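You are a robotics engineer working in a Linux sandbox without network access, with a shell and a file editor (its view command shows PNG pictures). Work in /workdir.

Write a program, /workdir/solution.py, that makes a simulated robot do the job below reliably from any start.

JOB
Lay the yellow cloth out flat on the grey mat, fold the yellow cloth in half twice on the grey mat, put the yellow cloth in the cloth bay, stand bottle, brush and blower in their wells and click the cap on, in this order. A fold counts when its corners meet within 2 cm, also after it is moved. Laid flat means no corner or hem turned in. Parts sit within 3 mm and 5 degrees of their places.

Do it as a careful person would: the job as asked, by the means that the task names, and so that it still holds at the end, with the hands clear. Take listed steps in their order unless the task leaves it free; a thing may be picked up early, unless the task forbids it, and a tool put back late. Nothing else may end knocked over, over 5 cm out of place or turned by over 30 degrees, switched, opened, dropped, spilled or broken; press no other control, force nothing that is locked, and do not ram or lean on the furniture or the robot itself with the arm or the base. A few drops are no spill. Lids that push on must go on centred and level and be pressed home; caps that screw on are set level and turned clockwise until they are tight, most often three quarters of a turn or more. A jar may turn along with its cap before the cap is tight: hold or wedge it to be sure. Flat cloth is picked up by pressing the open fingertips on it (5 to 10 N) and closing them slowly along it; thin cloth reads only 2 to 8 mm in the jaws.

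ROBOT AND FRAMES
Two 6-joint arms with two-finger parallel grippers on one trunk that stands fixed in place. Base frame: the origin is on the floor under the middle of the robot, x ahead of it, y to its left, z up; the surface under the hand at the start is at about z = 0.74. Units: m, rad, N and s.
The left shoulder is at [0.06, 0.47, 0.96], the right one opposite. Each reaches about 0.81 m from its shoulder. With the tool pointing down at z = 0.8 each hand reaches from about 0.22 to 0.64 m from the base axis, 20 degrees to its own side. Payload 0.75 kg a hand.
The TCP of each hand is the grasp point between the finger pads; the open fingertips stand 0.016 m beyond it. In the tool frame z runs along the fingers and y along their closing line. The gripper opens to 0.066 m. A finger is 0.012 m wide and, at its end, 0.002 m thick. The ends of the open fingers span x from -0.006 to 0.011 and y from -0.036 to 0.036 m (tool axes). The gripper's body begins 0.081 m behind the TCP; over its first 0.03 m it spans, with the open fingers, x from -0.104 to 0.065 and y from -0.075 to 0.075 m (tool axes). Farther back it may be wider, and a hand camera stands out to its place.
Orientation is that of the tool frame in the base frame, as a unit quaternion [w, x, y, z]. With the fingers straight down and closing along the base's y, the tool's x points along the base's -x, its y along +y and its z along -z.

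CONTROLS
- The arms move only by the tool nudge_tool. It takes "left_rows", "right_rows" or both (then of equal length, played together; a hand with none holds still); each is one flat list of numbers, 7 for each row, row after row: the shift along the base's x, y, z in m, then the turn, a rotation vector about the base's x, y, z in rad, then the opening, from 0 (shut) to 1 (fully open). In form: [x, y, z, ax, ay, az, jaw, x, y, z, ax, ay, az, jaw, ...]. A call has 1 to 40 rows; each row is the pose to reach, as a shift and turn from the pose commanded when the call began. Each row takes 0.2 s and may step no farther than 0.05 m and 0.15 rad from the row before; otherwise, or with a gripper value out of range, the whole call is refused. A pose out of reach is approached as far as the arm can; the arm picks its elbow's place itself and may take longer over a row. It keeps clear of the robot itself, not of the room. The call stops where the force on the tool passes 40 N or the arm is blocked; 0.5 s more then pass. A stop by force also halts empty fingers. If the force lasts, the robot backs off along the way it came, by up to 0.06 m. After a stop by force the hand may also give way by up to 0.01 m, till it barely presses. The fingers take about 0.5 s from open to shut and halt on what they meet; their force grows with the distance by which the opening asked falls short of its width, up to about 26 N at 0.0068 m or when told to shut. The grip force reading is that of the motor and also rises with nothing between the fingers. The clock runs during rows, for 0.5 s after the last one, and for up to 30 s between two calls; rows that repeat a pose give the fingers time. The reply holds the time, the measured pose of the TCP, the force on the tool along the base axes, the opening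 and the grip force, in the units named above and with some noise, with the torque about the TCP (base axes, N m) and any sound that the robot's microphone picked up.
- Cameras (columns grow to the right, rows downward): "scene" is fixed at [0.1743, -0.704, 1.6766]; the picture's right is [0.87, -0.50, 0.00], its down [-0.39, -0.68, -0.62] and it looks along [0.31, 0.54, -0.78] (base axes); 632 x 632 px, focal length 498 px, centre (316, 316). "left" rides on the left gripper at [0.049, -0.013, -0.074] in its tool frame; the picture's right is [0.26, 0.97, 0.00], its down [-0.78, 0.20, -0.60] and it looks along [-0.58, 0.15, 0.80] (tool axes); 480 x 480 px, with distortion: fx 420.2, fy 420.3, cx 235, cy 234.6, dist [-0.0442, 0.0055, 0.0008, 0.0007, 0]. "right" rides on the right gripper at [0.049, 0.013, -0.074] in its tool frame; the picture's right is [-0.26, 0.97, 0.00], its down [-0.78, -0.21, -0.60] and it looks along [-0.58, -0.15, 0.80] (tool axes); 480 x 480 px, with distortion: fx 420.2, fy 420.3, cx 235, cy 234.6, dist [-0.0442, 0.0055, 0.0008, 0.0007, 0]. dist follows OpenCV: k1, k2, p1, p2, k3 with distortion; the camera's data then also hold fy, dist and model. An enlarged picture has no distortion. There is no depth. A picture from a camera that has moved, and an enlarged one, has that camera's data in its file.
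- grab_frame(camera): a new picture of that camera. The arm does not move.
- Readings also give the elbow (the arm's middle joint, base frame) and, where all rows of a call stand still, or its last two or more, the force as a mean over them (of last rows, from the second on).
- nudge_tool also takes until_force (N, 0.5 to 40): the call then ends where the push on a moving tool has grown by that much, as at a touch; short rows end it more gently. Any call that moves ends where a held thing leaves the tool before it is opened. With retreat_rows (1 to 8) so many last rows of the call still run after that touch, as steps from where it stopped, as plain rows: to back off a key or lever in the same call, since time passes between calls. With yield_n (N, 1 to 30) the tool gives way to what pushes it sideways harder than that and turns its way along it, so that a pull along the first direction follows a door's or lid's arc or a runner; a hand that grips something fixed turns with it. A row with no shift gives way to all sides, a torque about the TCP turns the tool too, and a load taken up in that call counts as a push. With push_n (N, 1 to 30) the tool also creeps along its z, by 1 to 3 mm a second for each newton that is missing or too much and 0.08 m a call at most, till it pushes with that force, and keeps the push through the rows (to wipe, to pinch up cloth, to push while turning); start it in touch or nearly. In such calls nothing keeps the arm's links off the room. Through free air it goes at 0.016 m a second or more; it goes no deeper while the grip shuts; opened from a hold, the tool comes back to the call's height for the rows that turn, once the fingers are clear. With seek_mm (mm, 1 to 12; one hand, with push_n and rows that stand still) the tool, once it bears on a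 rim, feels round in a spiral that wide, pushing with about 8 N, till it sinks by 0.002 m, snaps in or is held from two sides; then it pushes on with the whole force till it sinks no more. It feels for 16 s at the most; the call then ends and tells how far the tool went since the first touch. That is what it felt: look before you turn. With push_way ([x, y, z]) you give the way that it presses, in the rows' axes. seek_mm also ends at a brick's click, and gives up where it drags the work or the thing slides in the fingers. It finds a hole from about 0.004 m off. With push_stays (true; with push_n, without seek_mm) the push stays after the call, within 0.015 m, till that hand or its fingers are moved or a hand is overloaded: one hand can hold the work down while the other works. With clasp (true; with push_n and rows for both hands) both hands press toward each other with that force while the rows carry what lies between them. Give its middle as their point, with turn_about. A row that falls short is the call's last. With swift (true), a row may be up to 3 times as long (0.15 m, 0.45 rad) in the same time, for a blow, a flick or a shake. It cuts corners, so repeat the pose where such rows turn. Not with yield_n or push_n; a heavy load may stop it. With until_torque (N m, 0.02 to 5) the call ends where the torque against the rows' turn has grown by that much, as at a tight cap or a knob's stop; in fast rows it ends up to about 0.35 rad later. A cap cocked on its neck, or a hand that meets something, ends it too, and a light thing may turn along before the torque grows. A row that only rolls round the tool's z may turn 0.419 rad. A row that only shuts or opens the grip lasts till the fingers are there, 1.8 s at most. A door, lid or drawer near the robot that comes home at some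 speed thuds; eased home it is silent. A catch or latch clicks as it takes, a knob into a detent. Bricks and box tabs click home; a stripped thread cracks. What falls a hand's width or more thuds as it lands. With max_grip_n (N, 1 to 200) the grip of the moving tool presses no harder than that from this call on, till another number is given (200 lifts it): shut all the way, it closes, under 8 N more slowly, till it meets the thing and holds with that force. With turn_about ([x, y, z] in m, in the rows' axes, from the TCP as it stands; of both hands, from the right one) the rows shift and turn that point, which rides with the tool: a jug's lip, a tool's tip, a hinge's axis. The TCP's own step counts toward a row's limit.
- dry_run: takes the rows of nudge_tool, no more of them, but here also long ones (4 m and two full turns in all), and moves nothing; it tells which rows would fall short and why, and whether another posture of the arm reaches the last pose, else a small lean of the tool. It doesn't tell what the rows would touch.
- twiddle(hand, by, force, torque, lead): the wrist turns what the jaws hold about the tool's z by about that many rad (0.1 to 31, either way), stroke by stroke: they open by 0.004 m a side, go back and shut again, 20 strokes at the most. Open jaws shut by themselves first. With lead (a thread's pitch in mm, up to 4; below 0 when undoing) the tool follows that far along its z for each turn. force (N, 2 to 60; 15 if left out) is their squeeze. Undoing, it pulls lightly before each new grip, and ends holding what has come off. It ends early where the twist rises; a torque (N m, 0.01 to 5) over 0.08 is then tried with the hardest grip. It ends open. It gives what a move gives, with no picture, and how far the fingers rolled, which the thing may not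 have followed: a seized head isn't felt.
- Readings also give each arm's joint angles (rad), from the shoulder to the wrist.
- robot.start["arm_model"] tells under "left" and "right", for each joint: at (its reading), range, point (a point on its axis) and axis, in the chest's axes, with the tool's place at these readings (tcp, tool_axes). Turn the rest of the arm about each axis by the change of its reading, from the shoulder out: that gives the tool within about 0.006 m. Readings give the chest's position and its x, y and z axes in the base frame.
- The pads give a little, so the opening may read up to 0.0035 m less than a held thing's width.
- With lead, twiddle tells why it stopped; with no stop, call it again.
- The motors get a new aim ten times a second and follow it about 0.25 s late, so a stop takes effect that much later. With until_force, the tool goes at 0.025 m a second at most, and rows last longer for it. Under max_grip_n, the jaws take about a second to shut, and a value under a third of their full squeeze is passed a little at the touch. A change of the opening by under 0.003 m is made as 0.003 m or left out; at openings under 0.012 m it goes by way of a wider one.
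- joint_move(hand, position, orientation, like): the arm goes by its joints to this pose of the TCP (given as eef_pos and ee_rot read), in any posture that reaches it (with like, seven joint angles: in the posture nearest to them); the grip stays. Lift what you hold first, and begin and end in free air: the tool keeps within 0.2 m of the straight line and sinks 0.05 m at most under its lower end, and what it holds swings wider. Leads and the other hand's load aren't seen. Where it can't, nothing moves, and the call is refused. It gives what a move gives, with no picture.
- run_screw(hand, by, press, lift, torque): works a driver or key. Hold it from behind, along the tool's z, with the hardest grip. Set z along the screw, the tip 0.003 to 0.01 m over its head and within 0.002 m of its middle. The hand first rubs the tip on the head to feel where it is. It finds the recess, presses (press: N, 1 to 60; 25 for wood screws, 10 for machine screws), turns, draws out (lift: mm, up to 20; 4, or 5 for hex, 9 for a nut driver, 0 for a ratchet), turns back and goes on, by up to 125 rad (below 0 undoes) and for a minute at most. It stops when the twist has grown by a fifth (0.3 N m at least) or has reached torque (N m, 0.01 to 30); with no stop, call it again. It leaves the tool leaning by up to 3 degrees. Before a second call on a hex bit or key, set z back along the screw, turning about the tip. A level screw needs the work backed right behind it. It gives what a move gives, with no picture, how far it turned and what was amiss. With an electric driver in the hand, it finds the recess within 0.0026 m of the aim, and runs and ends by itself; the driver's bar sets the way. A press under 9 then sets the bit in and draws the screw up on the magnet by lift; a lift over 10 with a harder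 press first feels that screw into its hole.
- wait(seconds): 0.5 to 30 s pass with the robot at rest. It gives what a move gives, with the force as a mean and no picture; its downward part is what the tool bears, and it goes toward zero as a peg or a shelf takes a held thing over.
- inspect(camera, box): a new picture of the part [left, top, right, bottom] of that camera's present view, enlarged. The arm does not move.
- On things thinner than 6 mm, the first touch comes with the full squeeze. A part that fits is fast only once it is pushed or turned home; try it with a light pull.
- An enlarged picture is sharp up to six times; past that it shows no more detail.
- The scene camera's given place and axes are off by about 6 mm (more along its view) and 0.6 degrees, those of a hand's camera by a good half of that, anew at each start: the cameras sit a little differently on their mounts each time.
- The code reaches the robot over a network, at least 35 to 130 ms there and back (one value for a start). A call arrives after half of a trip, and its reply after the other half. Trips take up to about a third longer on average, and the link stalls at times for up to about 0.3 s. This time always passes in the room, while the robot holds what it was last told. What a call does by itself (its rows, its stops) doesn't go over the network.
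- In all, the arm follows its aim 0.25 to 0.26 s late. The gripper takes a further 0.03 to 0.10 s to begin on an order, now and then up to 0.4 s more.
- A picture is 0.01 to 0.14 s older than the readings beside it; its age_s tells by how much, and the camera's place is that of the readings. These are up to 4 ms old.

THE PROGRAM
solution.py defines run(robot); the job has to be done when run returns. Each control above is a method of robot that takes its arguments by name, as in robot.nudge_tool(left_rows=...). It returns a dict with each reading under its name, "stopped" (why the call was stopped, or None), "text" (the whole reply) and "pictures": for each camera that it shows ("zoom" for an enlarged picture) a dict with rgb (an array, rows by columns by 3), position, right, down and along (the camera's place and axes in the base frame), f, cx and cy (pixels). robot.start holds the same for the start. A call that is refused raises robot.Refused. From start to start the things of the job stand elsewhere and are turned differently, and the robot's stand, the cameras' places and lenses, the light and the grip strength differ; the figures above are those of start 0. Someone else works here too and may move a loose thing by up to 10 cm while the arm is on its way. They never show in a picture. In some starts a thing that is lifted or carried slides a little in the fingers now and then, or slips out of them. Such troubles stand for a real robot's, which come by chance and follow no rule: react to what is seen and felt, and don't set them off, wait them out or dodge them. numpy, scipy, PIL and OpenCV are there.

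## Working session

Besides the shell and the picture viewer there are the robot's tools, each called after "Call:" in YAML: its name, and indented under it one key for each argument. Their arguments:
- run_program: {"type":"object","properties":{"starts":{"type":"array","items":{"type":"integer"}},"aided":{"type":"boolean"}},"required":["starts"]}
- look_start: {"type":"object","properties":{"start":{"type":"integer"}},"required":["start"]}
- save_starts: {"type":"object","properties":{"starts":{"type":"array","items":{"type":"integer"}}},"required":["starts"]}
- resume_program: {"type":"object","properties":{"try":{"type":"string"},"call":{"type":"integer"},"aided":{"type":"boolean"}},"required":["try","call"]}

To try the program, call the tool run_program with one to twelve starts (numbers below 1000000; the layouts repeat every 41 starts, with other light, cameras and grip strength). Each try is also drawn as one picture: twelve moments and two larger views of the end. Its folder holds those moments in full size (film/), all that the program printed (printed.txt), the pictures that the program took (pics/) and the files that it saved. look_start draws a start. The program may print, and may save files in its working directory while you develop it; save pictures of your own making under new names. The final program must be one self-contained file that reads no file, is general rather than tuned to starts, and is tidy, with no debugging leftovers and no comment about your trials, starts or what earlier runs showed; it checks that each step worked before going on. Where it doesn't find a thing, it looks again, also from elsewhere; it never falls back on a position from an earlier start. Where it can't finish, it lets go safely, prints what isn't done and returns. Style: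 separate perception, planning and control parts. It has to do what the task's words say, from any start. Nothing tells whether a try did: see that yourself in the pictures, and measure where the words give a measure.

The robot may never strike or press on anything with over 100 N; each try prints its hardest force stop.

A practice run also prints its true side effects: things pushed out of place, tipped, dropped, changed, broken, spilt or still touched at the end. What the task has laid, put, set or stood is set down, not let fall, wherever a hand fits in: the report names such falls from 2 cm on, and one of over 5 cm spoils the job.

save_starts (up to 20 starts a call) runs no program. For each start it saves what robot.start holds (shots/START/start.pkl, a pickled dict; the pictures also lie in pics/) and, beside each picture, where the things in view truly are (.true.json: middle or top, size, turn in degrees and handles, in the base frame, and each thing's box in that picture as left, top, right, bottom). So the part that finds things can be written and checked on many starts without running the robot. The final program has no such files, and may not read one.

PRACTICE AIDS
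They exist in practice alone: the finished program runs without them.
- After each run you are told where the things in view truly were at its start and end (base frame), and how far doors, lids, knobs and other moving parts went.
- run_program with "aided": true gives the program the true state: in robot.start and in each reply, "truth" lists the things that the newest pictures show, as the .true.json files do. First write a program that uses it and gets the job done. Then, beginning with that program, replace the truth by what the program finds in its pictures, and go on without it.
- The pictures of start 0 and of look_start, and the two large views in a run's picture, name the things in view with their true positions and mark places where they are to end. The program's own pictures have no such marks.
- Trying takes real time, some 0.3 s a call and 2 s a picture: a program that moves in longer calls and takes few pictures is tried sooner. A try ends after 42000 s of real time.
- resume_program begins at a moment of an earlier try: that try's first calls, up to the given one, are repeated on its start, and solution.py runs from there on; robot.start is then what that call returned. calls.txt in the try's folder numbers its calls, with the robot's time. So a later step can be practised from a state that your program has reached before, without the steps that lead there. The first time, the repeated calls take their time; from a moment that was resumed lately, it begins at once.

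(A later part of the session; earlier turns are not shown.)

```bash
cd /workdir; cat src/d_cloth.py src/k_plan.py src/l_plan_cloth.py
```

```text
# ======================================================================================================
# Perception: the leaflet and the cloth
# ======================================================================================================
def ground_grid(corner, shape, cell, z):
    return at_height(np.asarray(corner) + cell * np.stack(np.indices(shape), -1), z)


def top_view(view, ground, arms):
    """The colours that a picture has at these points, and where it shows them unhidden by the robot."""
    pixels = view.project(ground)
    clear = view.shows(ground, 2) & (sample(robot_mask(view, arms).astype(np.float32), pixels) < 0.01)
    return sample(view.colours(), pixels), clear


def find_leaflet(views, calibration):
    """The frame at the middle of the leaflet's foot, with x into the leaflet; None if it is not seen."""
    cell, corner, shape = 0.005, np.array([-0.05, -0.6]), (120, 240)
    ground = calibration.mat(ground_grid(corner, shape, cell, TABLE))
    white, seen = np.zeros(shape, np.float32), np.zeros(shape, np.float32)
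    for view in views:
        colours, clear = top_view(view, ground, calibration.arm)
        table = table_colour(colours[clear])
        if table is not None:
            red, blue, light = (colours - table).transpose(2, 0, 1)
            white += clear & (red > 0.1) & (blue < -0.1) & (blue > -0.6) & (light > 0.05)
            seen += clear
    white /= np.maximum(seen, 1)
    local = ground_grid(-cell * np.array([20, 52]), (41, 105), cell, 0.0)
    best = (0.25, None)
    for yaw in np.radians(np.arange(-24, 25, 1.0)):
        x, y = (local @ rot_z(yaw))[..., :2].transpose(2, 0, 1)
        pattern = np.where((x > -0.02) & (x < 0.015) & (np.abs(y) < LEAFLET_HALF + 0.03), -1.0, 0.0)
        pattern[(x > 0) & (x < 0.015) & (np.abs(y) < LEAFLET_HALF)] = 1
        scores = cv2.matchTemplate(white, pattern.astype(np.float32), cv2.TM_CCORR) / (pattern > 0).sum()
        if scores.max() > best[0]:
            index = np.array(np.unravel_index(scores.argmax(), scores.shape))
            best = (scores.max(), calibration.mat @ Pose(at_height(corner + cell * (index + [20, 52]), 0.0), rot_z(yaw)))
    return best[1]


class Tip:
    """A point where the cloth's outline turns sharply; `angles` are taken over 12, 30 and 70 mm of the outline."""

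    def __init__(self, index, point, out, angles):
        self.index, self.point, self.out, self.angles = index, point, out, angles
        near, middle, far = np.degrees(angles)
        self.square = near < 125 and abs(middle - 90) < 22 and far > 65
        sharp = np.clip((150 - near) / 45, 0.1, 1)
        self.score = sharp * np.clip((135 - middle) / 35, 0.05, 1) * np.clip((150 - far) / 50, 0.2, 1)


class Outline:
    """The cloth's outline on a level plane: what is yellow in every picture that shows it."""
    CELL, CORNER, SHAPE = 0.002, np.array([0.17, -0.75]), (360, 720)

    def __init__(self, views, calibration, z=TABLE + 0.002):
        ground = ground_grid(self.CORNER, self.SHAPE, self.CELL, z)
        on_table = calibration.mat.inv()(ground)[..., 0] > -MAT_HALF - 0.018
        seen, cloth, vivid = np.zeros(self.SHAPE, bool), on_table, np.zeros(self.SHAPE, bool)
        for view in views:
            colours, clear = top_view(view, ground, calibration.arm)
            red, blue = colours[..., 0], colours[..., 1]
            yellow = (blue < -0.36) & (red > -0.08) & (red < 0.45)
            seen, cloth, vivid = seen | clear, cloth & (yellow | ~clear), vivid | (clear & yellow & (blue < -0.7))
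        labels, count = ndimage.label(ndimage.binary_closing(cloth & seen))
        sizes = ndimage.sum(vivid, labels, np.arange(1, count + 1))
        self.found = count > 0 and sizes.max() > 25
        if not self.found:
            return
        self.mask = ndimage.binary_fill_holes(labels == sizes.argmax() + 1)
        self.area = self.mask.sum() * self.CELL ** 2
        self.centre = ground[self.mask].mean(0)
        contours = cv2.findContours(self.mask.astype(np.uint8), cv2.RETR_EXTERNAL, cv2.CHAIN_APPROX_NONE)[0]
        cells = max(contours, key=len)[:, 0, ::-1]
        rim = ndimage.gaussian_filter1d(cells.astype(float), 0.8, axis=0, mode="wrap")
        lengths = np.r_[0, np.cumsum(norm(np.diff(np.vstack([rim, rim[:1]]), axis=0)))]
        rim = resample(np.vstack([rim, rim[:1]]), np.interp(np.arange(0, lengths[-1], 1.0), lengths, np.arange(len(lengths))))
        self.known = ~ndimage.binary_dilation(~seen, iterations=3)[tuple(np.round(rim).astype(int).T)]
        self.points = at_height(self.CORNER + self.CELL * rim, TABLE)
        self.tips = self.find_tips()

    def inner_angles(self, reach):
        steps = int(round(reach / self.CELL))
        back, on = (unit(np.roll(self.points, s, 0) - self.points) for s in (steps, -steps))
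        return np.arctan2(np.cross(on, back)[:, 2], (on * back).sum(1)) % (2 * np.pi), back, on

    def find_tips(self):
        near, middle, far = (self.inner_angles(reach) for reach in (0.012, 0.03, 0.07))
        turn = near[0] + 0.5 * middle[0]
        clear = ndimage.minimum_filter1d(self.known, 7, mode="wrap")
        peaks = (turn == ndimage.minimum_filter1d(turn, 17, mode="wrap")) & (near[0] < 2.55) & (middle[0] < 2.6) & clear
        return [Tip(k, self.points[k], -unit(middle[1][k] + middle[2][k]), [near[0][k], middle[0][k], far[0][k]])
                for k in np.flatnonzero(peaks)]

    def gaps(self):
        """The middle of each stretch of the outline that no picture showed, the longest first."""
        labels, count = ndimage.label(~self.known)
        stretches = sorted((self.points[labels == k + 1] for k in range(count)), key=len, reverse=True)
        return [stretch.mean(0) for stretch in stretches if len(stretch) > 4]

    def between(self, a, b):
        """The outline from tip a to tip b, counter-clockwise."""
        return np.roll(self.points, -a.index, 0)[:(b.index - a.index) % len(self.points) + 1]


class Sheet:
    """Four straight edges fitted to an outline. Corners: near right, far right, far left, near left."""

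    def __init__(self, outline):
        points = outline.points[outline.known]
        box = at_height(cv2.boxPoints(cv2.minAreaRect(points[:, :2].astype(np.float32))), TABLE)
        corners = box[np.argsort([bearing(corner - box.mean(0)) for corner in box])]
        for _ in range(3):
            starts, ways = corners, unit(np.roll(corners, -1, 0) - corners)
            offsets = np.einsum("nkj,kj->nk", points[:, None] - starts, np.cross(ways, UP))
            owner, lines = np.abs(offsets).argmin(1), []
            for k in range(4):
                side = points[owner == k] if (owner == k).sum() > 5 else np.roll(corners, -k, 0)[:2]
                vx, vy, x, y = cv2.fitLine((side[:, :2] * 1000).astype(np.float32), cv2.DIST_HUBER, 1.5, 0.01, 0.001)[:, 0]
                lines.append(np.cross([x / 1000, y / 1000, 1], [vx, vy, 0]))
            meetings = np.cross(np.roll(lines, 1, 0), lines)
            if np.abs(meetings[:, 2]).min() > 0.5:
                corners = at_height(meetings[:, :2] / meetings[:, 2:], TABLE)
        self.corners, self.centre = corners, corners.mean(0)
        self.sides = norm(np.roll(corners, -1, 0) - corners)  # right, far, left, near
        self.across = unit(corners[2] + corners[3] - corners[0] - corners[1])
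        self.ahead = np.cross(self.across, UP)
        self.ragged = np.abs(offsets).min(1).max()  # the outline's largest departure from the edges
        self.blunt = np.array([norm(points - corner).min() for corner in corners])  # what each corner lacks

    def size_error(self, deep, wide):
        return np.abs(self.sides - [deep, wide, deep, wide]).max()
# ======================================================================================================
# Planning: the room and paths through it
# ======================================================================================================
ARM_GAP = 0.03
LEVEL = np.zeros(3)
AHEAD, LEFTWARD = heading(0), heading(np.pi / 2)


def box_distance(points, box, top):
    x0, x1, y0, y1 = box
    beyond = np.column_stack([np.maximum(x0 - points[:, 0], points[:, 0] - x1),
                              np.maximum(y0 - points[:, 1], points[:, 1] - y1), points[:, 2] - top])
    return norm(np.maximum(beyond, 0)) + np.minimum(beyond.max(1), 0)


def finger_points(opening):
    """Points on the edges of both fingers, in the tool frame."""
    tip = np.array([[-0.001, 0, 0.0155], [0.010, 0, 0.0155], [0.010, 0.003, 0.0155], [-0.001, 0.003, 0.0155]])
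    root = np.array([[-0.022, 0.005, -0.046], [0.022, 0.005, -0.046], [0.022, 0.027, -0.046], [-0.022, 0.027, -0.046]])
    edges = np.linspace(tip, root, 7)
    points = np.vstack([edges.reshape(-1, 3), (edges[:, 2] + edges[:, 3]) / 2]) + [0, opening / 2, 0]
    return np.vstack([points, points * [1, -1, 1]])


class Room:
    """What the arms must keep clear of: the table, the platform, the case, the leaflet and the loose parts."""

    def __init__(self, calibration):
        self.calibration = calibration
        self.parts = {}
        self.leaflet, self.leaflet_half = calibration.mat @ Pose([MAT_HALF - 0.075, 0, 0], np.eye(3)), 0.36

    def distance(self, points, skip=()):
        """How far points are from all but the table."""
        in_case, (x, y, z) = self.calibration.case.inv()(points), self.leaflet.inv()(points).T
        before = (z - TABLE) * np.sin(LEAFLET_LEAN) - x * np.cos(LEAFLET_LEAN)
        gaps = [np.maximum(before, np.maximum(z - LEAFLET_TOP, np.abs(y) - self.leaflet_half))]
        if "case" not in skip:
            gaps += [box_distance(in_case, CASE_BOX, CASE_TOP), box_distance(in_case, BOARD_BOX, BOARD_TOP)]
        gaps += [part.distance(points) for name, part in self.parts.items() if name not in skip]
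        return np.min(gaps, 0)

    def clearance(self, hand, q, opening=JAW_SPAN, skip=(), load=None):
        """The arm's least gap to the room; its fingers may touch the table. `load`: balls in the tool frame."""
        arm = self.calibration.arm[hand]
        tool = arm.tool(q)
        centres, radii = (column[FINGER_BALLS:-10] for column in robot_balls(arm, q))
        gaps = [np.minimum(self.distance(centres, skip), centres[:, 2] - TABLE) - radii,
                box_distance(centres, (-1, PLATFORM_FRONT - 0.03, -1, 1), PLATFORM_TOP) - radii,
                self.distance(tool(finger_points(opening)), skip)]
        if load is not None:
            gaps.append(self.distance(tool(load[:, :3]), skip) - load[:, 3])
        return min(gap.min() for gap in gaps)

    def arms_apart(self, joints):
        (a, a_radii), (b, b_radii) = (robot_balls(self.calibration.arm[hand], joints[hand]) for hand in HANDS)
        return (norm(a[:, None] - b[None]) - a_radii[:, None] - b_radii[None]).min()

    def admits(self, hand, pose, opening, margin=0.01, joints=None, **options):
        """The joint readings for a pose that is well within reach and clear, also of the other arm's `joints`."""
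        arm = self.calibration.arm[hand]
        q = arm.joints(pose)
        if q is None or arm.joints(pose.shifted(0.012 * unit(at_height(pose.p - SHOULDER[hand], 0)))) is None:
            return None
        if joints is not None and self.arms_apart({**joints, hand: q}) < ARM_GAP:
            return None
        return q if self.clearance(hand, q, opening, **options) >= margin else None


def straight_path(arm, q, poses, counts=None):
    """Joint readings that take the tool from q along straight lines through the poses, or None."""
    path, last = [q], arm.tool(q)
    for k, pose in enumerate(poses):
        count = counts[k] if counts else steps_between(last, pose)
        for t in np.arange(1, count + 1) / count:
            q = arm.joints(last.towards(pose, t), path[-1])
            if q is None or np.abs(q - path[-1]).max() > 0.6:
                return None
            path.append(q)
        last = pose


def steps_between(a, b):
    shift, turn = a.gap(b)
    return int(max(shift / 0.015, turn / 0.06)) + 1


def joint_path(q, goal):
    return np.linspace(q, goal, int(np.abs(goal - q).max() / 0.04) + 2)


def stretch_paths(paths):
    """Resample the hands' paths to one length."""
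    count = max(len(path) for path in paths.values())
    return {hand: resample(path, np.linspace(0, len(path) - 1, count)) for hand, path in paths.items()}


def resample(path, places):
    return np.column_stack([np.interp(places, np.arange(len(path)), column) for column in np.transpose(path)])


def free_paths(room, hand, q, goal, opening, load=None):
    """Paths from q to the goal's joints that keep clear of the room, the shortest first."""
    arm = room.calibration.arm[hand]
    ends = [room.clearance(hand, end, opening, load=load) for end in (q, goal)]
    low = min(arm.tool(end).p[2] for end in (q, goal))
    for height in (0.0, 0.87, 0.93, 1.0, 1.07, 1.14):
        legs = []
        for end in (q, goal):
            pose = arm.tool(end)
            inward = unit(at_height(SHOULDER[hand] - pose.p, 0)) * max(0, height - pose.p[2])
            options = (straight_path(arm, end, [Pose(at_height(pose.p + share * inward, max(pose.p[2], height)), pose.r)])
                       for share in (0, 0.3, 0.7))
            legs.append(next((leg for leg in options if leg is not None), None))
        if legs[0] is None or legs[1] is None:
            continue
        across = joint_path(legs[0][-1], legs[1][-1])
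        tight = [(legs[0], min(ends[0], 0.02) - 0.004), (across, min(*ends, 0.035) - 0.003),
                 (legs[1], min(ends[1], 0.02) - 0.004)]
        if (all(room.clearance(hand, step, opening, load=load) >= margin for leg, margin in tight for step in leg)
                and all(arm.tool(step).p[2] >= max(min(low, 0.9) - 0.01, 0.83) for step in across)):
            yield np.vstack([legs[0], across[1:], legs[1][-2::-1]])


def looking_pose(hand, target, turn, distance):
    """The tool pose with this turn whose camera has the target in the free middle of its picture."""
    mount = CAMERA_MOUNT[hand]
    sight = turn @ mount.r @ unit([-0.03 * SIDE[hand], -0.14, 1])
    return Pose(target - distance * sight - turn @ mount.p, turn)


def plan_view(room, hand, target, distance, joints=None, swing=0.0, tilt=-0.3, roll=0.0, load=None):
    """Joint readings from which the hand's camera sees the target, as nearly as asked as the arm can; or None."""
    options = sorted(((abs(more) + 0.6 * abs(turn) + 5 * nearer, more, turn, nearer) for nearer in (0, 0.06, 0.12)
                      for more in (0, -0.15, 0.15, 0.3, 0.45, 0.6, 0.8, 1.0) for turn in (0, 0.4, -0.4, 0.9, -0.9)))
    for _, more, turn, nearer in options:
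        facing = bearing(target - SHOULDER[hand]) + swing + turn
        pose = looking_pose(hand, target, tool_turn(facing, tilt + more, roll), max(distance - nearer, 0.17))
        q = room.admits(hand, pose, JAW_SPAN, 0.035, joints, load=load)
        if q is not None and pose.p[2] > TABLE + 0.06:
            return q
    return None


def resting_joints(room, hand):
    return room.calibration.arm[hand].joints(Pose([0.36, -0.42 * SIDE[hand], 1.07], tool_turn(0.0)))
# ======================================================================================================
# Planning: holding and laying the cloth
# ======================================================================================================
LEANS = np.array([LEVEL] + [size * heading(k * np.pi / 6) for size in np.arange(0.08, 1.15, 0.08) for k in range(12)])


class Hold:
    """Where the fingertips are, the bearing that the hand faces, and the level vector that its fingers lean to."""

    def __init__(self, tip, facing, lean=LEVEL):
        self.tip, self.facing, self.lean = np.asarray(tip, float), facing, lean
        turn = rot_exp(np.cross(lean, UP)) @ tool_turn(facing)
        self.pose = Pose(self.tip - turn @ TIP, turn)

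    @staticmethod
    def of(hand, pose):
        level = at_height(pose.r[:, 2], 0)
        lean = unit(level) * np.arctan2(norm(level), -pose.r[2, 2])
        home = bearing(pose.p - SHOULDER[hand])
        facing = bearing(-rot_exp(np.cross(UP, lean)) @ pose.r[:, 0])
        return Hold(pose(TIP), home + wrap(facing - home), lean)

    def at(self, tip, lean=None):
        return Hold(tip, self.facing, self.lean if lean is None else lean)

    def towards(self, other, t):
        return Hold(*(a + t * (b - a) for a, b in zip((self.tip, self.facing, self.lean), (other.tip, other.facing, other.lean))))


def plan_pinch(room, hand, point, facing, slop=0.0, turn=0.0, joints=None, both_ways=True):
    """A hold with both fingertips level at the point, and its cost; None if there is none.

    The hand faces `facing` or its opposite within `slop`, and must be able to turn by `turn` afterwards."""
    home, options = bearing(point - SHOULDER[hand]), []
    for flip in (0, np.pi) if both_ways else (0,):
        for off in 0.15 * np.arange(-int(slop / 0.15), int(slop / 0.15) + 1):
            roll = wrap(facing + flip + off - home)
            twist = 0.12 * (abs(roll) + abs(roll + turn)) + 2 * max(0, abs(roll) - 2.2, abs(roll + turn) - 2.2)
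            options += [(2 * abs(off) + abs(tilt) + twist, home + roll, tilt) for tilt in np.arange(-0.6, 0.85, 0.1)]
    for cost, facing, tilt in sorted(options):
        hold = Hold(point, facing, tilt * heading(facing))
        if all(room.admits(hand, pose, 0.045, 0.008, joints) is not None for pose in (hold.pose, hover_over(hold))):
            return hold, cost
    return None


def hover_over(hold):
    return hold.pose.shifted(-0.05 * hold.pose.r[:, 2])


def plan_tip_pinch(room, hand, tip, across, turn=0.0, joints=None):
    """Pinch a tip from its two sides, or else along it with the outer finger just beyond it."""
    if across:
        return plan_pinch(room, hand, tip.point - 0.018 * tip.out, bearing(tip.out), 0.95, turn, joints)
    return plan_pinch(room, hand, tip.point - 0.011 * tip.out, bearing(tip.out) + np.pi / 2, 0.5, turn, joints)


def clear_hold(room, hand, hold, last=LEVEL, joints=None):
    """The hold, leaned no more than reach and clearance need; with the added lean and the joint readings."""
    for extra in LEANS[np.argsort(norm(LEANS) + 0.5 * norm(LEANS - last))]:
        leaned = hold.at(hold.tip, hold.lean + extra)
        q = room.admits(hand, leaned.pose, 0.022, 0.008, joints)
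        if q is not None:
            return leaned, extra, q
    raise Failed(f"the {hand} hand cannot hold the cloth there")


def plan_carry(room, joints, stages):
    """Poses that take the hands from their joint readings through stages of holds."""
    last = {hand: Hold.of(hand, room.calibration.arm[hand].tool(joints[hand])) for hand in stages[0]}
    poses, extras = {hand: [] for hand in last}, {hand: LEVEL for hand in last}
    for stage in stages:
        steps = 1 + int(max(max(norm(hold.tip - last[hand].tip) / 0.05, abs(hold.facing - last[hand].facing) / 0.4)
                            for hand, hold in stage.items()))
        for t in np.arange(1, steps + 1) / steps:
            holds = {hand: last[hand].towards(hold, t) for hand, hold in stage.items()}
            middle = np.mean([hold.tip for hold in holds.values()], 0)
            for apart in np.arange(0, 0.9, 0.12):
                found = {hand: clear_hold(room, hand, hold.at(hold.tip, hold.lean + apart * unit(at_height(middle - hold.tip, 0))),
                                          extras[hand], joints if len(holds) == 1 else None) for hand, hold in holds.items()}
                if len(holds) == 1 or room.arms_apart({hand: found[hand][2] for hand in HANDS}) >= ARM_GAP:
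                    break
            for hand, (hold, extras[hand], _) in found.items():
                poses[hand].append(hold.pose)
        last = stage
    return poses


def lay_stages(ends, way, length, travel, fullness=1.6):
    """Stages that lay cloth, hanging `length` below the fingertips, along `way` and keep it taut meanwhile."""
    angles = np.linspace(0, np.pi / 2, 9)
    curve = [(0.0, 1 + 0.025 / length)] + [(0.06 + 0.94 * np.sin(a) ** (2 / fullness), abs(np.cos(a)) ** (2 / fullness)) for a in angles]
    return [{hand: end.at(end.tip - travel * (1 - along) * way + high * length * UP, end.lean * max(0, 1 - high))
             for hand, end in ends.items()} for along, high in curve]


def choose_pair(room, outline):
    """The two tips that most likely end one edge of the cloth and that the hands can take, by hand; or None."""
    options = []
    for a in outline.tips:
        for b in outline.tips:
            edge, span = outline.between(a, b), norm(b.point - a.point)
            if not 0.23 < span < 0.345 or len(edge) * outline.CELL > 1.2 * span:
                continue
            bulge = np.abs((edge - a.point) @ np.cross(unit(b.point - a.point), UP)).max()
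            quality = (a.score * b.score * (1 + 0.3 * a.square + 0.3 * b.square) * np.clip((span - 0.2) / 0.1, 0, 1)
                       * np.exp(-(bulge / 0.04) ** 2))
            options += [(quality, {"left": a, "right": b}), (quality, {"left": b, "right": a})]
    best = (0.12, None)
    for quality, tips in options:
        turn = wrap(np.pi / 2 - bearing(tips["left"].point - tips["right"].point))
        if abs(turn) < 2.0 and quality > best[0]:
            plans = [plan_tip_pinch(room, hand, tip, not tip.square, turn) for hand, tip in tips.items()]
            if None not in plans and room.arms_apart({hand: room.calibration.arm[hand].joints(plan[0].pose)
                                                      for hand, plan in zip(tips, plans)}) > ARM_GAP:
                value = quality * np.exp(-0.12 * (abs(turn) + plans[0][1] + plans[1][1]))
                best = max(best, (value, tips), key=lambda option: option[0])
    return best[1]


def cloth_place(room):
    """Where the flat cloth's middle is to lie: on the mat, short of the leaflet, and where both hands reach."""
    mat = room.calibration.mat
    place = np.array([-0.02, np.clip(mat.inv()(np.array([mat.p[0], -0.08, 0]))[1], -0.027, 0.027), TABLE])
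    far_corners = mat(place + [[CLOTH_SIDE / 2, side * CLOTH_SIDE / 2, 0] for side in (1, -1)])
    place[0] -= np.clip(room.leaflet.inv()(far_corners)[:, 0].max() + 0.04, 0, 0.013)
    return mat(place)
```

```bash
cd /workdir; cat src/m_control.py src/n_cloth.py
```

```text
# ======================================================================================================
# Control: moving the arms and taking pictures
# ======================================================================================================
class Rig:
    """The robot. It follows paths of joint readings, with each joint's aim led by its sag and friction."""
    ROW_TIME, ROW_SHIFT, ROW_TURN, CALL_ROWS = 0.2, 0.048, 0.145, 40

    def __init__(self, robot):
        self.robot = robot
        self.calibration = self.room = None
        self.slack = {hand: np.zeros(6) for hand in HANDS}  # where each aim lies within its joint's friction, -1 to 1
        self.press = {hand: np.zeros(6) for hand in HANDS}  # how far each aim lies beyond that, against a touch
        self.load = {hand: None for hand in HANDS}
        self.read(robot.start)
        self.jaw = {hand: float(np.clip(self.opening[hand] / JAW_SPAN, 0, 1)) for hand in HANDS}

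    def read(self, reply):
        self.reply = reply
        self.joints = {hand: np.array(reply[hand + "_joint angles"])[[0, 1, 3, 4, 5, 6]]
                       * [SIDE[hand], 1, 1, SIDE[hand], 1, SIDE[hand]] for hand in HANDS}
        self.opening = {hand: reply[hand + "_opening"] for hand in HANDS}
        self.force = {hand: np.array(reply.get(hand + "_mean force", reply[hand + "_wrist_force"])) for hand in HANDS}

    def arm(self, hand):
        return self.calibration.arm[hand] if self.calibration else ArmModel(hand, np.zeros(18))

    def tool(self, hand):
        return self.arm(hand).tool(self.joints[hand])

    def tip(self, hand):
        return self.tool(hand)(TIP)

    def view(self, camera, picture):
        view = View(camera, picture, self.joints, self.opening)
        if self.calibration:
            view.pose = self.calibration.camera_pose(view)
        return view

    def look(self, camera, box=None):
        if box is None:
            reply = self.robot.grab_frame(camera=camera)
        else:
            reply = self.robot.inspect(camera=camera, box=[int(round(edge)) for edge in box])
        return self.view(camera, next(iter(reply["pictures"].values())))

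    def wait(self, seconds):
        self.read(self.robot.wait(seconds=seconds))

    def aim(self, hand, q):
        sag, friction = servo_lead(hand, q)
        return q + sag + 0.9 * friction * self.slack[hand]

    def timed(self, paths, speed):
        """The paths at one point a row, eased in and out."""
        costs = []
        for hand, path in paths.items():
            poses = [forward(hand, q) for q in path]
            gaps = np.array([a.gap(b) for a, b in zip(poses, poses[1:])])
            costs += [gaps[:, 0] / speed, gaps[:, 1] / min(0.65, 8 * speed), np.abs(np.diff(path, axis=0)).max(1) / 0.9]
        clock = np.r_[0, np.cumsum(np.max(costs, 0) / self.ROW_TIME + 1e-6)]
        ramp = 2.5 if speed > 0.06 else 1.0
        for count in range(1, 2000):
            pace = np.minimum(1, np.minimum(np.arange(count) + 1, count - np.arange(count)) / ramp)
            if pace.sum() >= clock[-1]:
                break
        places = np.interp(np.cumsum(pace) / pace.sum() * clock[-1], clock, np.arange(len(clock)))
        return {hand: resample(path, places) for hand, path in paths.items()}

    def play(self, tracks, jaws=None, **options):
        """Send the hands through joint readings, one a row. `jaws`: an opening for each row, by hand."""
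        count = len(next(iter(tracks.values())))
        aims = {}
        for hand, track in tracks.items():
            last = self.joints[hand]
            aims[hand] = [np.r_[self.aim(hand, last) + self.press[hand], self.jaw[hand]]]
            for q, jaw in zip(track, (jaws or {}).get(hand, [self.jaw[hand]] * count)):
                self.slack[hand] = np.clip(self.slack[hand] + (q - last) / 0.0012, -1, 1)
                aims[hand].append(np.r_[self.aim(hand, q), jaw])
                last = q
            self.press[hand] = np.zeros(6)
        places = [0.0]
        for k in range(count):
            gaps = np.array([forward(hand, rows[k]).gap(forward(hand, rows[k + 1])) for hand, rows in aims.items()])
            pieces = int((gaps / [self.ROW_SHIFT, self.ROW_TURN]).max()) + 1
            places += list(k + np.arange(1, pieces + 1) / pieces)
        aims = {hand: resample(rows, places) for hand, rows in aims.items()}
        for first in range(0, len(places) - 1, self.CALL_ROWS):
            rows = {}
            for hand, part in aims.items():
                origin = forward(hand, part[first])
                rows[hand] = [(pose.p - origin.p, rot_log(pose.r @ origin.r.T), row[6])
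                              for row in part[first + 1:first + 1 + self.CALL_ROWS] for pose in [forward(hand, row)]]
            if self.send(rows, **options):
                break
        return self.reply["stopped"]

    def send(self, rows, **options):
        """One call with rows of (shift, turn, opening) by hand. Gives why it was stopped, or None."""
        flat = {hand + "_rows": [float(v) for shift, turn, jaw in part for v in (*shift, *turn, np.clip(jaw, 0, 1))]
                for hand, part in rows.items()}
        self.read(self.robot.nudge_tool(**flat, **options))
        for hand, part in rows.items():
            self.jaw[hand] = float(part[-1][2])
        return self.reply["stopped"]

    def follow(self, paths, speed=0.2, hold=0, jaws=None, **options):
        """Follow paths together; `jaws` are openings taken up on the way."""
        tracks = {hand: np.vstack([track] + [track[-1]] * hold) for hand, track in self.timed(stretch_paths(paths), speed).items()}
        rows = {hand: [jaw] * len(tracks[hand]) for hand, jaw in (jaws or {}).items()}
        return self.play(tracks, rows, **options)

    def glide(self, poses, speed=0.15, **options):
        """Move along straight lines. `poses`: for each hand a list of the same length."""
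        last, counts = {hand: self.tool(hand) for hand in poses}, []
        for stage in zip(*poses.values()):
            counts.append(max(steps_between(last[hand], pose) for hand, pose in zip(poses, stage)))
            last = dict(zip(poses, stage))
        paths = {hand: straight_path(self.arm(hand), self.joints[hand], way, counts) for hand, way in poses.items()}
        if any(path is None for path in paths.values()):
            raise Failed("a pose is out of reach")
        return self.follow(paths, speed, **options)

    def travel(self, goals, speed=0.22, **options):
        """Go to joint readings by a free way: both hands at once if they pass each other, else one after the other."""
        paths = {}
        for hand, goal in goals.items():
            paths[hand] = next(free_paths(self.room, hand, self.joints[hand], goal, self.opening[hand], self.load[hand]), None)
            if paths[hand] is None:
                raise Failed(f"the {hand} arm has no free way")
        for groups in ([list(goals)], [[hand] for hand in goals], [[hand] for hand in reversed(goals)]):
            joints, stages, gap = dict(self.joints), [], np.inf
            for group in groups:
                stages.append(stretch_paths({hand: paths[hand] for hand in group}))
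                for step in zip(*stages[-1].values()):
                    joints.update(zip(group, step))
                    gap = min(gap, self.room.arms_apart(joints))
            if gap >= min(0.02, self.room.arms_apart(self.joints) - 0.003, self.room.arms_apart(joints) - 0.003):
                for stage in stages:
                    jaws = {hand: jaw for hand, jaw in options.get("jaws", {}).items() if hand in stage}
                    if self.follow(stage, speed, **{**options, "jaws": jaws}):
                        raise Failed("an arm was stopped on its way: " + self.reply["stopped"])
                return
        raise Failed("the arms are in each other's way")

    def settle(self, poses, within=0.001, tries=4):
        """Correct the hands' poses in free air until they are there."""
        for _ in range(tries):
            goals = {hand: self.arm(hand).joints(pose, self.joints[hand]) for hand, pose in poses.items()
                     if np.dot(self.tool(hand).gap(pose), [1, 0.06]) > within}
            goals = {hand: np.array([q, q]) for hand, q in goals.items() if q is not None}
            if not goals:
                break
            self.play(goals)

    def grip(self, jaws, rows=1, **options):
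        """Bring the jaws to these openings, evenly over so many rows, with the arms still."""
        return self.send({hand: [(np.zeros(3), np.zeros(3), value) for value in np.linspace(self.jaw[hand], jaw, rows + 1)[1:]]
                          for hand, jaw in jaws.items()}, **options)

    def sight(self, targets, distance, **how):
        """Pictures of a target from each named hand. They also improve the calibration."""
        goals = {}
        for hand, target in targets.items():
            others = {**self.joints, **goals} if goals or len(targets) == 1 else None
            goal = plan_view(self.room, hand, target, distance, others, load=self.load[hand], **how)
            if goal is not None:
                goals[hand] = goal
        self.travel(goals, hold=1, jaws={hand: 1.0 for hand in goals if self.load[hand] is None})
        views = [self.look(hand) for hand in goals]
        for view in views:
            self.calibration.add(view)
        return views

    def rest(self, *hands):
        self.travel({hand: resting_joints(self.room, hand) for hand in hands})
# ======================================================================================================
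# Control: the cloth
# ======================================================================================================
class ClothWork:
    """Spreads, folds and stows the cloth. Each fold is made by lifting the cloth along its middle."""

    def __init__(self, rig):
        self.rig, self.room, self.calibration = rig, rig.room, rig.calibration
        self.middle = self.calibration.mat([0.0, 0.3, TABLE])  # where the cloth is looked for first
        self.held = {}  # by hand: the bearing that the held tip points to, from the bearing that the hand faces

    # ------------------------------------------------------------------------------------------ looking
    def outline(self, hands=HANDS, distance=0.46, z=TABLE + 0.002):
        """The cloth's outline, from as many pictures as it takes to see all round it."""
        rig, views = self.rig, []
        elsewhere = [self.calibration.mat([x, y, TABLE]) for x, y in ((0, 0), (0, 0.35), (0, -0.3), (0, 0.6), (0.25, 0.35))]
        targets = {hand: self.middle - 0.03 * unit(at_height(self.middle - SHOULDER[hand], 0)) for hand in hands}
        for tries in range(8):
            views += rig.sight(targets, distance, swing=0.4 * (tries % 3 - 1) * (tries > 1))
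            outline = Outline(views, self.calibration, z)
            if not outline.found and not elsewhere:
                break
            wanted = [elsewhere.pop(0)] if not outline.found else [
                gap for gap in outline.gaps() if all(norm(gap - rig.tip(hand)) > 0.12 for hand in self.held)]
            if outline.found:
                self.middle = outline.centre
                if not wanted or tries >= 3:
                    return outline
            targets = {min(hands, key=lambda hand: norm(point - SHOULDER[hand])): point for point in wanted[::-1]}
        raise Failed("the cloth is not to be seen")

    # ------------------------------------------------------------------------------------------ holding
    def holds(self):
        return {hand: Hold.of(hand, self.rig.tool(hand)) for hand in self.held}

    def grips(self, hand):
        return self.rig.opening[hand] > 0.0006

    def approach(self, holds):
        """Bring the open hands over their pinches; a hand with nothing to do gets out of the way."""
        goals = {hand: self.rig.arm(hand).joints(hover_over(hold)) for hand, hold in holds.items()}
        goals.update({hand: resting_joints(self.room, hand) for hand in HANDS if hand not in holds and hand not in self.held})
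        self.rig.travel(goals, hold=1, jaws={hand: 1.0 for hand in holds})

    def pinch(self, holds, jaws, push=6.0):
        """Press the fingertips down and close them."""
        rig = self.rig
        rig.glide({hand: [hold.pose.shifted(0.016 * UP)] for hand, hold in holds.items()}, 0.08, jaws=jaws)
        rig.settle({hand: hold.pose.shifted(0.013 * UP) for hand, hold in holds.items()}, 0.002, 2)
        rig.glide({hand: [hold.pose.shifted(0.002 * UP)] for hand, hold in holds.items()}, 0.05)
        rig.grip(jaws, 3, push_n=push, push_way=[0, 0, -1])
        for _ in range(2):
            closing = {hand: [(1e-4 * (k % 2) * UP, LEVEL, max(0, rig.jaw[hand] * (3 - k) / 4)) for k in range(6)] for hand in holds}
            if not rig.send(closing):
                break
        self.held.update({hand: 0.0 for hand in holds})
        if not all(self.grips(hand) for hand in holds):
            raise Failed("a pinch came up empty")

    def pinch_tips(self, tips, across, turn=0.0):
        """Pinch tips of the cloth, after a close look at each."""
        rig = self.rig
        joints = rig.joints if self.held else None
        plans = {hand: plan_tip_pinch(self.room, hand, tip, across[hand], turn, joints) for hand, tip in tips.items()}
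        if None in plans.values():
            raise Failed("a corner is out of reach")
        holds = {hand: plan[0] for hand, plan in plans.items()}
        self.approach(holds)
        for hand, tip in tips.items():
            close = Outline([rig.look(hand)], self.calibration)
            near = [other for other in (close.tips if close.found else []) if norm(other.point - tip.point) < 0.03]
            if near:
                shift = min(near, key=lambda other: norm(other.point - tip.point) - 0.01 * other.score).point - tip.point
                holds[hand] = holds[hand].at(holds[hand].tip + shift)
            elif not close.found or norm(close.points - tip.point).min() > 0.02:
                raise Failed("the corner is no longer there")
        self.pinch(holds, {hand: 0.7 if across[hand] else 0.47 for hand in holds})
        self.held.update({hand: bearing(tip.out) - holds[hand].facing for hand, tip in tips.items()})

    def carry(self, stages, speed=0.14):
        """Move the holding hands through stages; fails if the cloth leaves one of them."""
        rig = self.rig
        poses = plan_carry(self.room, rig.joints, stages)
        for _ in range(3):
            stopped = rig.glide(poses, speed)
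            if not all(self.grips(hand) for hand in poses):
                raise Failed("the cloth slipped out")
            if not stopped:
                return
            reached = np.sum([[rig.tool(hand).gap(pose)[0] for pose in way] for hand, way in poses.items()], 0).argmin()
            poses = {hand: way[min(reached + 1, len(way) - 1):] for hand, way in poses.items()}
        raise Failed("the hands were stopped: " + stopped)

    def lay(self, ends, way, length, travel, fullness=1.6):
        """Lift the cloth clear, and lay it along `way` until the hands are at `ends`."""
        ends = {hand: clear_hold(self.room, hand, end)[0] for hand, end in ends.items()}
        stages = lay_stages(ends, way, length, travel, fullness)
        halfway = {hand: hold.towards(stages[0][hand], 0.3) for hand, hold in self.holds().items()}
        self.carry([{hand: hold.at(at_height(hold.tip, stages[0][hand].tip[2])) for hand, hold in halfway.items()}, stages[0]])
        self.rig.wait(0.8)
        self.carry(stages[1:], 0.11)

    def release(self, jaw, away=LEVEL):
        """Open the holding hands and draw them back along their fingers."""
        rig, hands = self.rig, list(self.held)
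        self.held = {}
        rig.grip({hand: jaw for hand in hands}, 2)
        backs = {hand: rig.tool(hand).shifted(away - 0.03 * rig.tool(hand).r[:, 2]) for hand in hands}
        rig.glide({hand: [back, back.shifted(-0.025 * back.r[:, 2])] for hand, back in backs.items()}, 0.08)

    def put_down(self):
        """After a failure: lower what is still held to the table, and let go."""
        empty = {hand: self.held.pop(hand) for hand in list(self.held) if not self.grips(hand)}
        if empty:
            self.rig.grip({hand: 0.5 for hand in empty})
            self.rig.glide({hand: [self.rig.tool(hand).shifted(-0.05 * self.rig.tool(hand).r[:, 2])] for hand in empty})
        if len(self.held) == 1:
            self.rig.rest(*(hand for hand in HANDS if hand not in self.held))
        holds = self.holds()
        if holds:
            middle = np.mean([hold.tip for hold in holds.values()], 0)
            height = middle[2] - TABLE
            goal = np.array([self.calibration.mat.p[0] - 0.1, 0.0, 0.0])
            shift = at_height(goal - middle, 0) * min(1.0, height / 0.1) if height > 0.03 else LEVEL
            self.carry([{hand: hold.at(at_height(hold.tip + shift, TABLE + 0.012)) for hand, hold in holds.items()}])
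            self.release(0.6)

    # ---------------------------------------------------------------------------------------- spreading
    def span(self):
        return norm(self.rig.tip("left") - self.rig.tip("right"))

    def corner_holds(self, middle, way, span, height):
        """Holds for two corners that lead the cloth along `way`, each hand turned as its corner would have it."""
        holds = {}
        for hand, hold in self.holds().items():
            tip = at_height(middle - SIDE[hand] * span / 2 * LEFTWARD, TABLE + height)
            facing = hold.facing + wrap(bearing(way - SIDE[hand] * LEFTWARD) - hold.facing - self.held[hand])
            home = bearing(tip - SHOULDER[hand])
            holds[hand] = Hold(tip, np.clip(facing, home - 2.2, home + 2.2))
        return holds

    def take_from_heap(self, outline):
        """Take the likeliest corner with the right hand, draw it out, and take a second one with the left."""
        rig, mat = self.rig, self.calibration.mat
        options = [(tip.score * np.exp(-0.3 * plan[1]) * (1.3 if hand == "right" else 1), hand, tip)
                   for tip in outline.tips for hand in HANDS for plan in [plan_tip_pinch(self.room, hand, tip, True)] if plan]
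        if not options:
            raise Failed("no corner of the cloth is in reach")
        _, hand, tip = max(options, key=lambda option: option[0])
        self.pinch_tips({hand: tip}, {hand: True})
        place = np.array([mat.p[0] - 0.08, -0.03, TABLE])
        if hand == "left":
            self.drag("left", place + 0.012 * UP, self.first_lift)
            self.release(0.6)
            self.middle = place + 0.12 * LEFTWARD
            tip = min(self.outline(["left"], 0.4).tips, key=lambda other: norm(other.point - place) - 0.03 * other.score)
            self.pinch_tips({"right": tip}, {"right": True})
        self.drag("right", place - 0.07 * LEFTWARD + 0.07 * UP, 0.07, 0.5 * LEFTWARD)
        self.middle = place + 0.08 * LEFTWARD
        outline, held = self.outline(["left"], 0.42), at_height(rig.tip("right"), TABLE)
        options = [(tip.score * np.exp(-0.3 * plan[1] - (max(0, apart - 0.2) / 0.12) ** 2), tip) for tip in outline.tips
                   for apart in [norm(tip.point - held)] if apart > 0.09
                   for plan in [plan_tip_pinch(self.room, "left", tip, True, 0.0, rig.joints)] if plan]
        if not options:
            raise Failed("no second corner is in reach")
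        tip = max(options, key=lambda option: option[0])[1]
        self.pinch_tips({"left": tip}, {"left": True})
        return outline

    def drag(self, hand, goal, lift, lean=LEVEL):
        """Lift a held tip and draw it to the goal, where it points to the right."""
        hold = self.holds()[hand]
        home = bearing(goal - SHOULDER[hand])
        end = Hold(goal, np.clip(hold.facing + wrap(-np.pi / 2 - hold.facing - self.held[hand]), home - 1.9, home + 1.9), lean)
        ways = [hold.towards(end, t) for t in (0.25, 0.7)]
        self.carry([{hand: way.at(at_height(way.tip, TABLE + lift))} for way in ways] + [{hand: end}])

    def stretch(self, middle, way):
        """Draw the two held corners apart until the cloth between them is taut. Gives their distance."""
        self.carry([self.corner_holds(middle, way, max(0.2, min(self.span(), 0.27)), 0.1)])
        for _ in range(10):
            before = self.span()
            self.rig.grip({"left": 0.0}, 10, push_n=3, push_way=[0, 1, 0])
            if not all(self.grips(hand) for hand in HANDS):
                raise Failed("the cloth slipped out")
            if self.span() < before + 0.006 or self.span() > 0.35:
                break
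        return self.span()

    def spread_once(self, outline):
        """Take two corners, let the cloth hang from them, and lay it."""
        tips = choose_pair(self.room, outline) if outline.area > 0.4 * CLOTH_SIDE ** 2 else None
        clean = tips is not None and all(tip.square for tip in tips.values())
        if tips is None:
            outline = self.take_from_heap(outline)
        else:
            turn = wrap(np.pi / 2 - bearing(tips["left"].point - tips["right"].point))
            self.pinch_tips(tips, {hand: not tip.square for hand, tip in tips.items()}, turn)
        left, right = (self.rig.tip(hand) for hand in HANDS)
        way = AHEAD * (1 if np.cross(left - right, outline.centre - right)[2] > 0 else -1)
        middle = cloth_place(self.room)
        if not clean:
            middle[1] = -0.02
        span = self.span()
        if not clean or span < 0.275:
            span = self.stretch(middle - 0.05 * AHEAD - 0.04 * LEFTWARD, way) - 0.008
        if span > 0.335:
            raise Failed("the two corners are opposite ones")
        ends = self.corner_holds(middle + (CLOTH_SIDE / 2 - 0.012) * way, way, span - 0.003, 0.006)
        start = max(ends["left"].tip[0] - 0.335 * way[0], PLATFORM_FRONT + 0.035)
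        self.lay(ends, way, 0.29, min(0.335, abs(ends["left"].tip[0] - start)))
        self.release(0.5)
        self.middle = middle

    def lies_flat(self, outline):
        if outline.area < 0.92 * CLOTH_SIDE ** 2:
            return False
        sheet = Sheet(outline)
        on_mat = np.abs(self.calibration.mat.inv()(outline.points)[:, :2]).max() < MAT_HALF + 0.002
        return on_mat and sheet.size_error(CLOTH_SIDE, CLOTH_SIDE) < 0.018 and sheet.ragged < 0.012 and sheet.blunt.max() < 0.016

    def spread(self):
        """Lay the cloth again and again until it is flat on the mat. Gives its edges."""
        for _ in range(self.rounds):
            outline = self.outline()
            if self.lies_flat(outline):
                return Sheet(outline)
            try:
                self.spread_once(outline)
            except Failed as trouble:
                print("spreading:", trouble)
                self.put_down()
        raise Failed("the cloth does not lie flat")

    # ------------------------------------------------------------------------------------------ folding
    def plan_pinches(self, points, facings, both_ways=True):
        plans = {hand: plan_pinch(self.room, hand, point, facings[hand], both_ways=both_ways) for hand, point in points.items()}
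        if None in plans.values():
            raise Failed("the cloth is out of reach")
        return {hand: plan[0] for hand, plan in plans.items()}

    def fold_first(self, sheet):
        """Pinch the middles of the left and right edges, lift, and lay both halves towards the robot."""
        near_right, far_right, far_left, near_left = sheet.corners
        edges = {"left": (near_left + far_left) / 2, "right": (near_right + far_right) / 2}
        points = {hand: edge + SIDE[hand] * 0.011 * sheet.across + self.lead_1 * sheet.ahead for hand, edge in edges.items()}
        holds = self.plan_pinches(points, {hand: bearing(SIDE[hand] * sheet.across) for hand in HANDS}, False)
        self.approach(holds)
        self.pinch(holds, {hand: self.jaw_1 for hand in HANDS})
        span, middle = self.span(), cloth_place(self.room)
        crease = at_height(middle - 0.06 * AHEAD, TABLE + 0.008)
        ends = {hand: Hold(crease - SIDE[hand] * span / 2 * LEFTWARD, SIDE[hand] * np.pi / 2, self.lean_1 * AHEAD) for hand in HANDS}
        self.lay(ends, -AHEAD, 0.135, self.travel_1, self.full_1)
        self.release(0.2, -0.008 * AHEAD)
        self.middle = at_height(crease + 0.06 * AHEAD, TABLE)

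    def fold_second(self, strip):
        """Pinch the strip's middle with the right hand, lift, and lay both halves to the right."""
        point = strip.centre + self.bias_2 * strip.ahead + self.lead_2 * strip.across
        holds = self.plan_pinches({"right": point}, {"right": bearing(strip.ahead)}, False)
        self.approach(holds)
        self.pinch(holds, {"right": self.jaw_2}, 8.0)
        mat = self.calibration.mat
        end = Hold(mat([-0.02, -0.09, TABLE + 0.01]), 0.0, self.lean_2 * LEFTWARD)
        self.lay({"right": end}, -LEFTWARD, 0.125, self.travel_2, self.full_2)
        self.release(0.25, -0.008 * LEFTWARD)
        self.middle = at_height(end.tip + 0.06 * LEFTWARD, TABLE)

    def stow(self, square):
        """Pinch the folded cloth at its last crease, and lay it in the bay."""
        crease = (square.corners[0] + square.corners[1]) / 2
        facing = bearing(square.across if self.stow_along else square.ahead)
        holds = self.plan_pinches({"right": crease + (0.011 if self.stow_along else 0.012) * square.across}, {"right": facing}, False)
        self.approach(holds)
        self.pinch(holds, {"right": 0.55}, 8.0)
        case, hold = self.calibration.case, self.holds()["right"]
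        self.carry([{"right": hold.at(hold.tip + 0.02 * square.across + 0.07 * UP)}, {"right": hold.at(hold.tip + 0.06 * square.across + 0.17 * UP)}])
        turn = wrap(bearing(case.r[:, 1]) - bearing(square.across))
        end = Hold(case([0.0, -0.064, BAY_FLOOR + 0.012]), hold.facing + turn, 0.3 * case.r[:, 1])
        self.lay({"right": end}, -case.r[:, 1], 0.15, 0.175, 1.8)
        self.release(0.3)
        self.middle = case([0, 0, TABLE])
```

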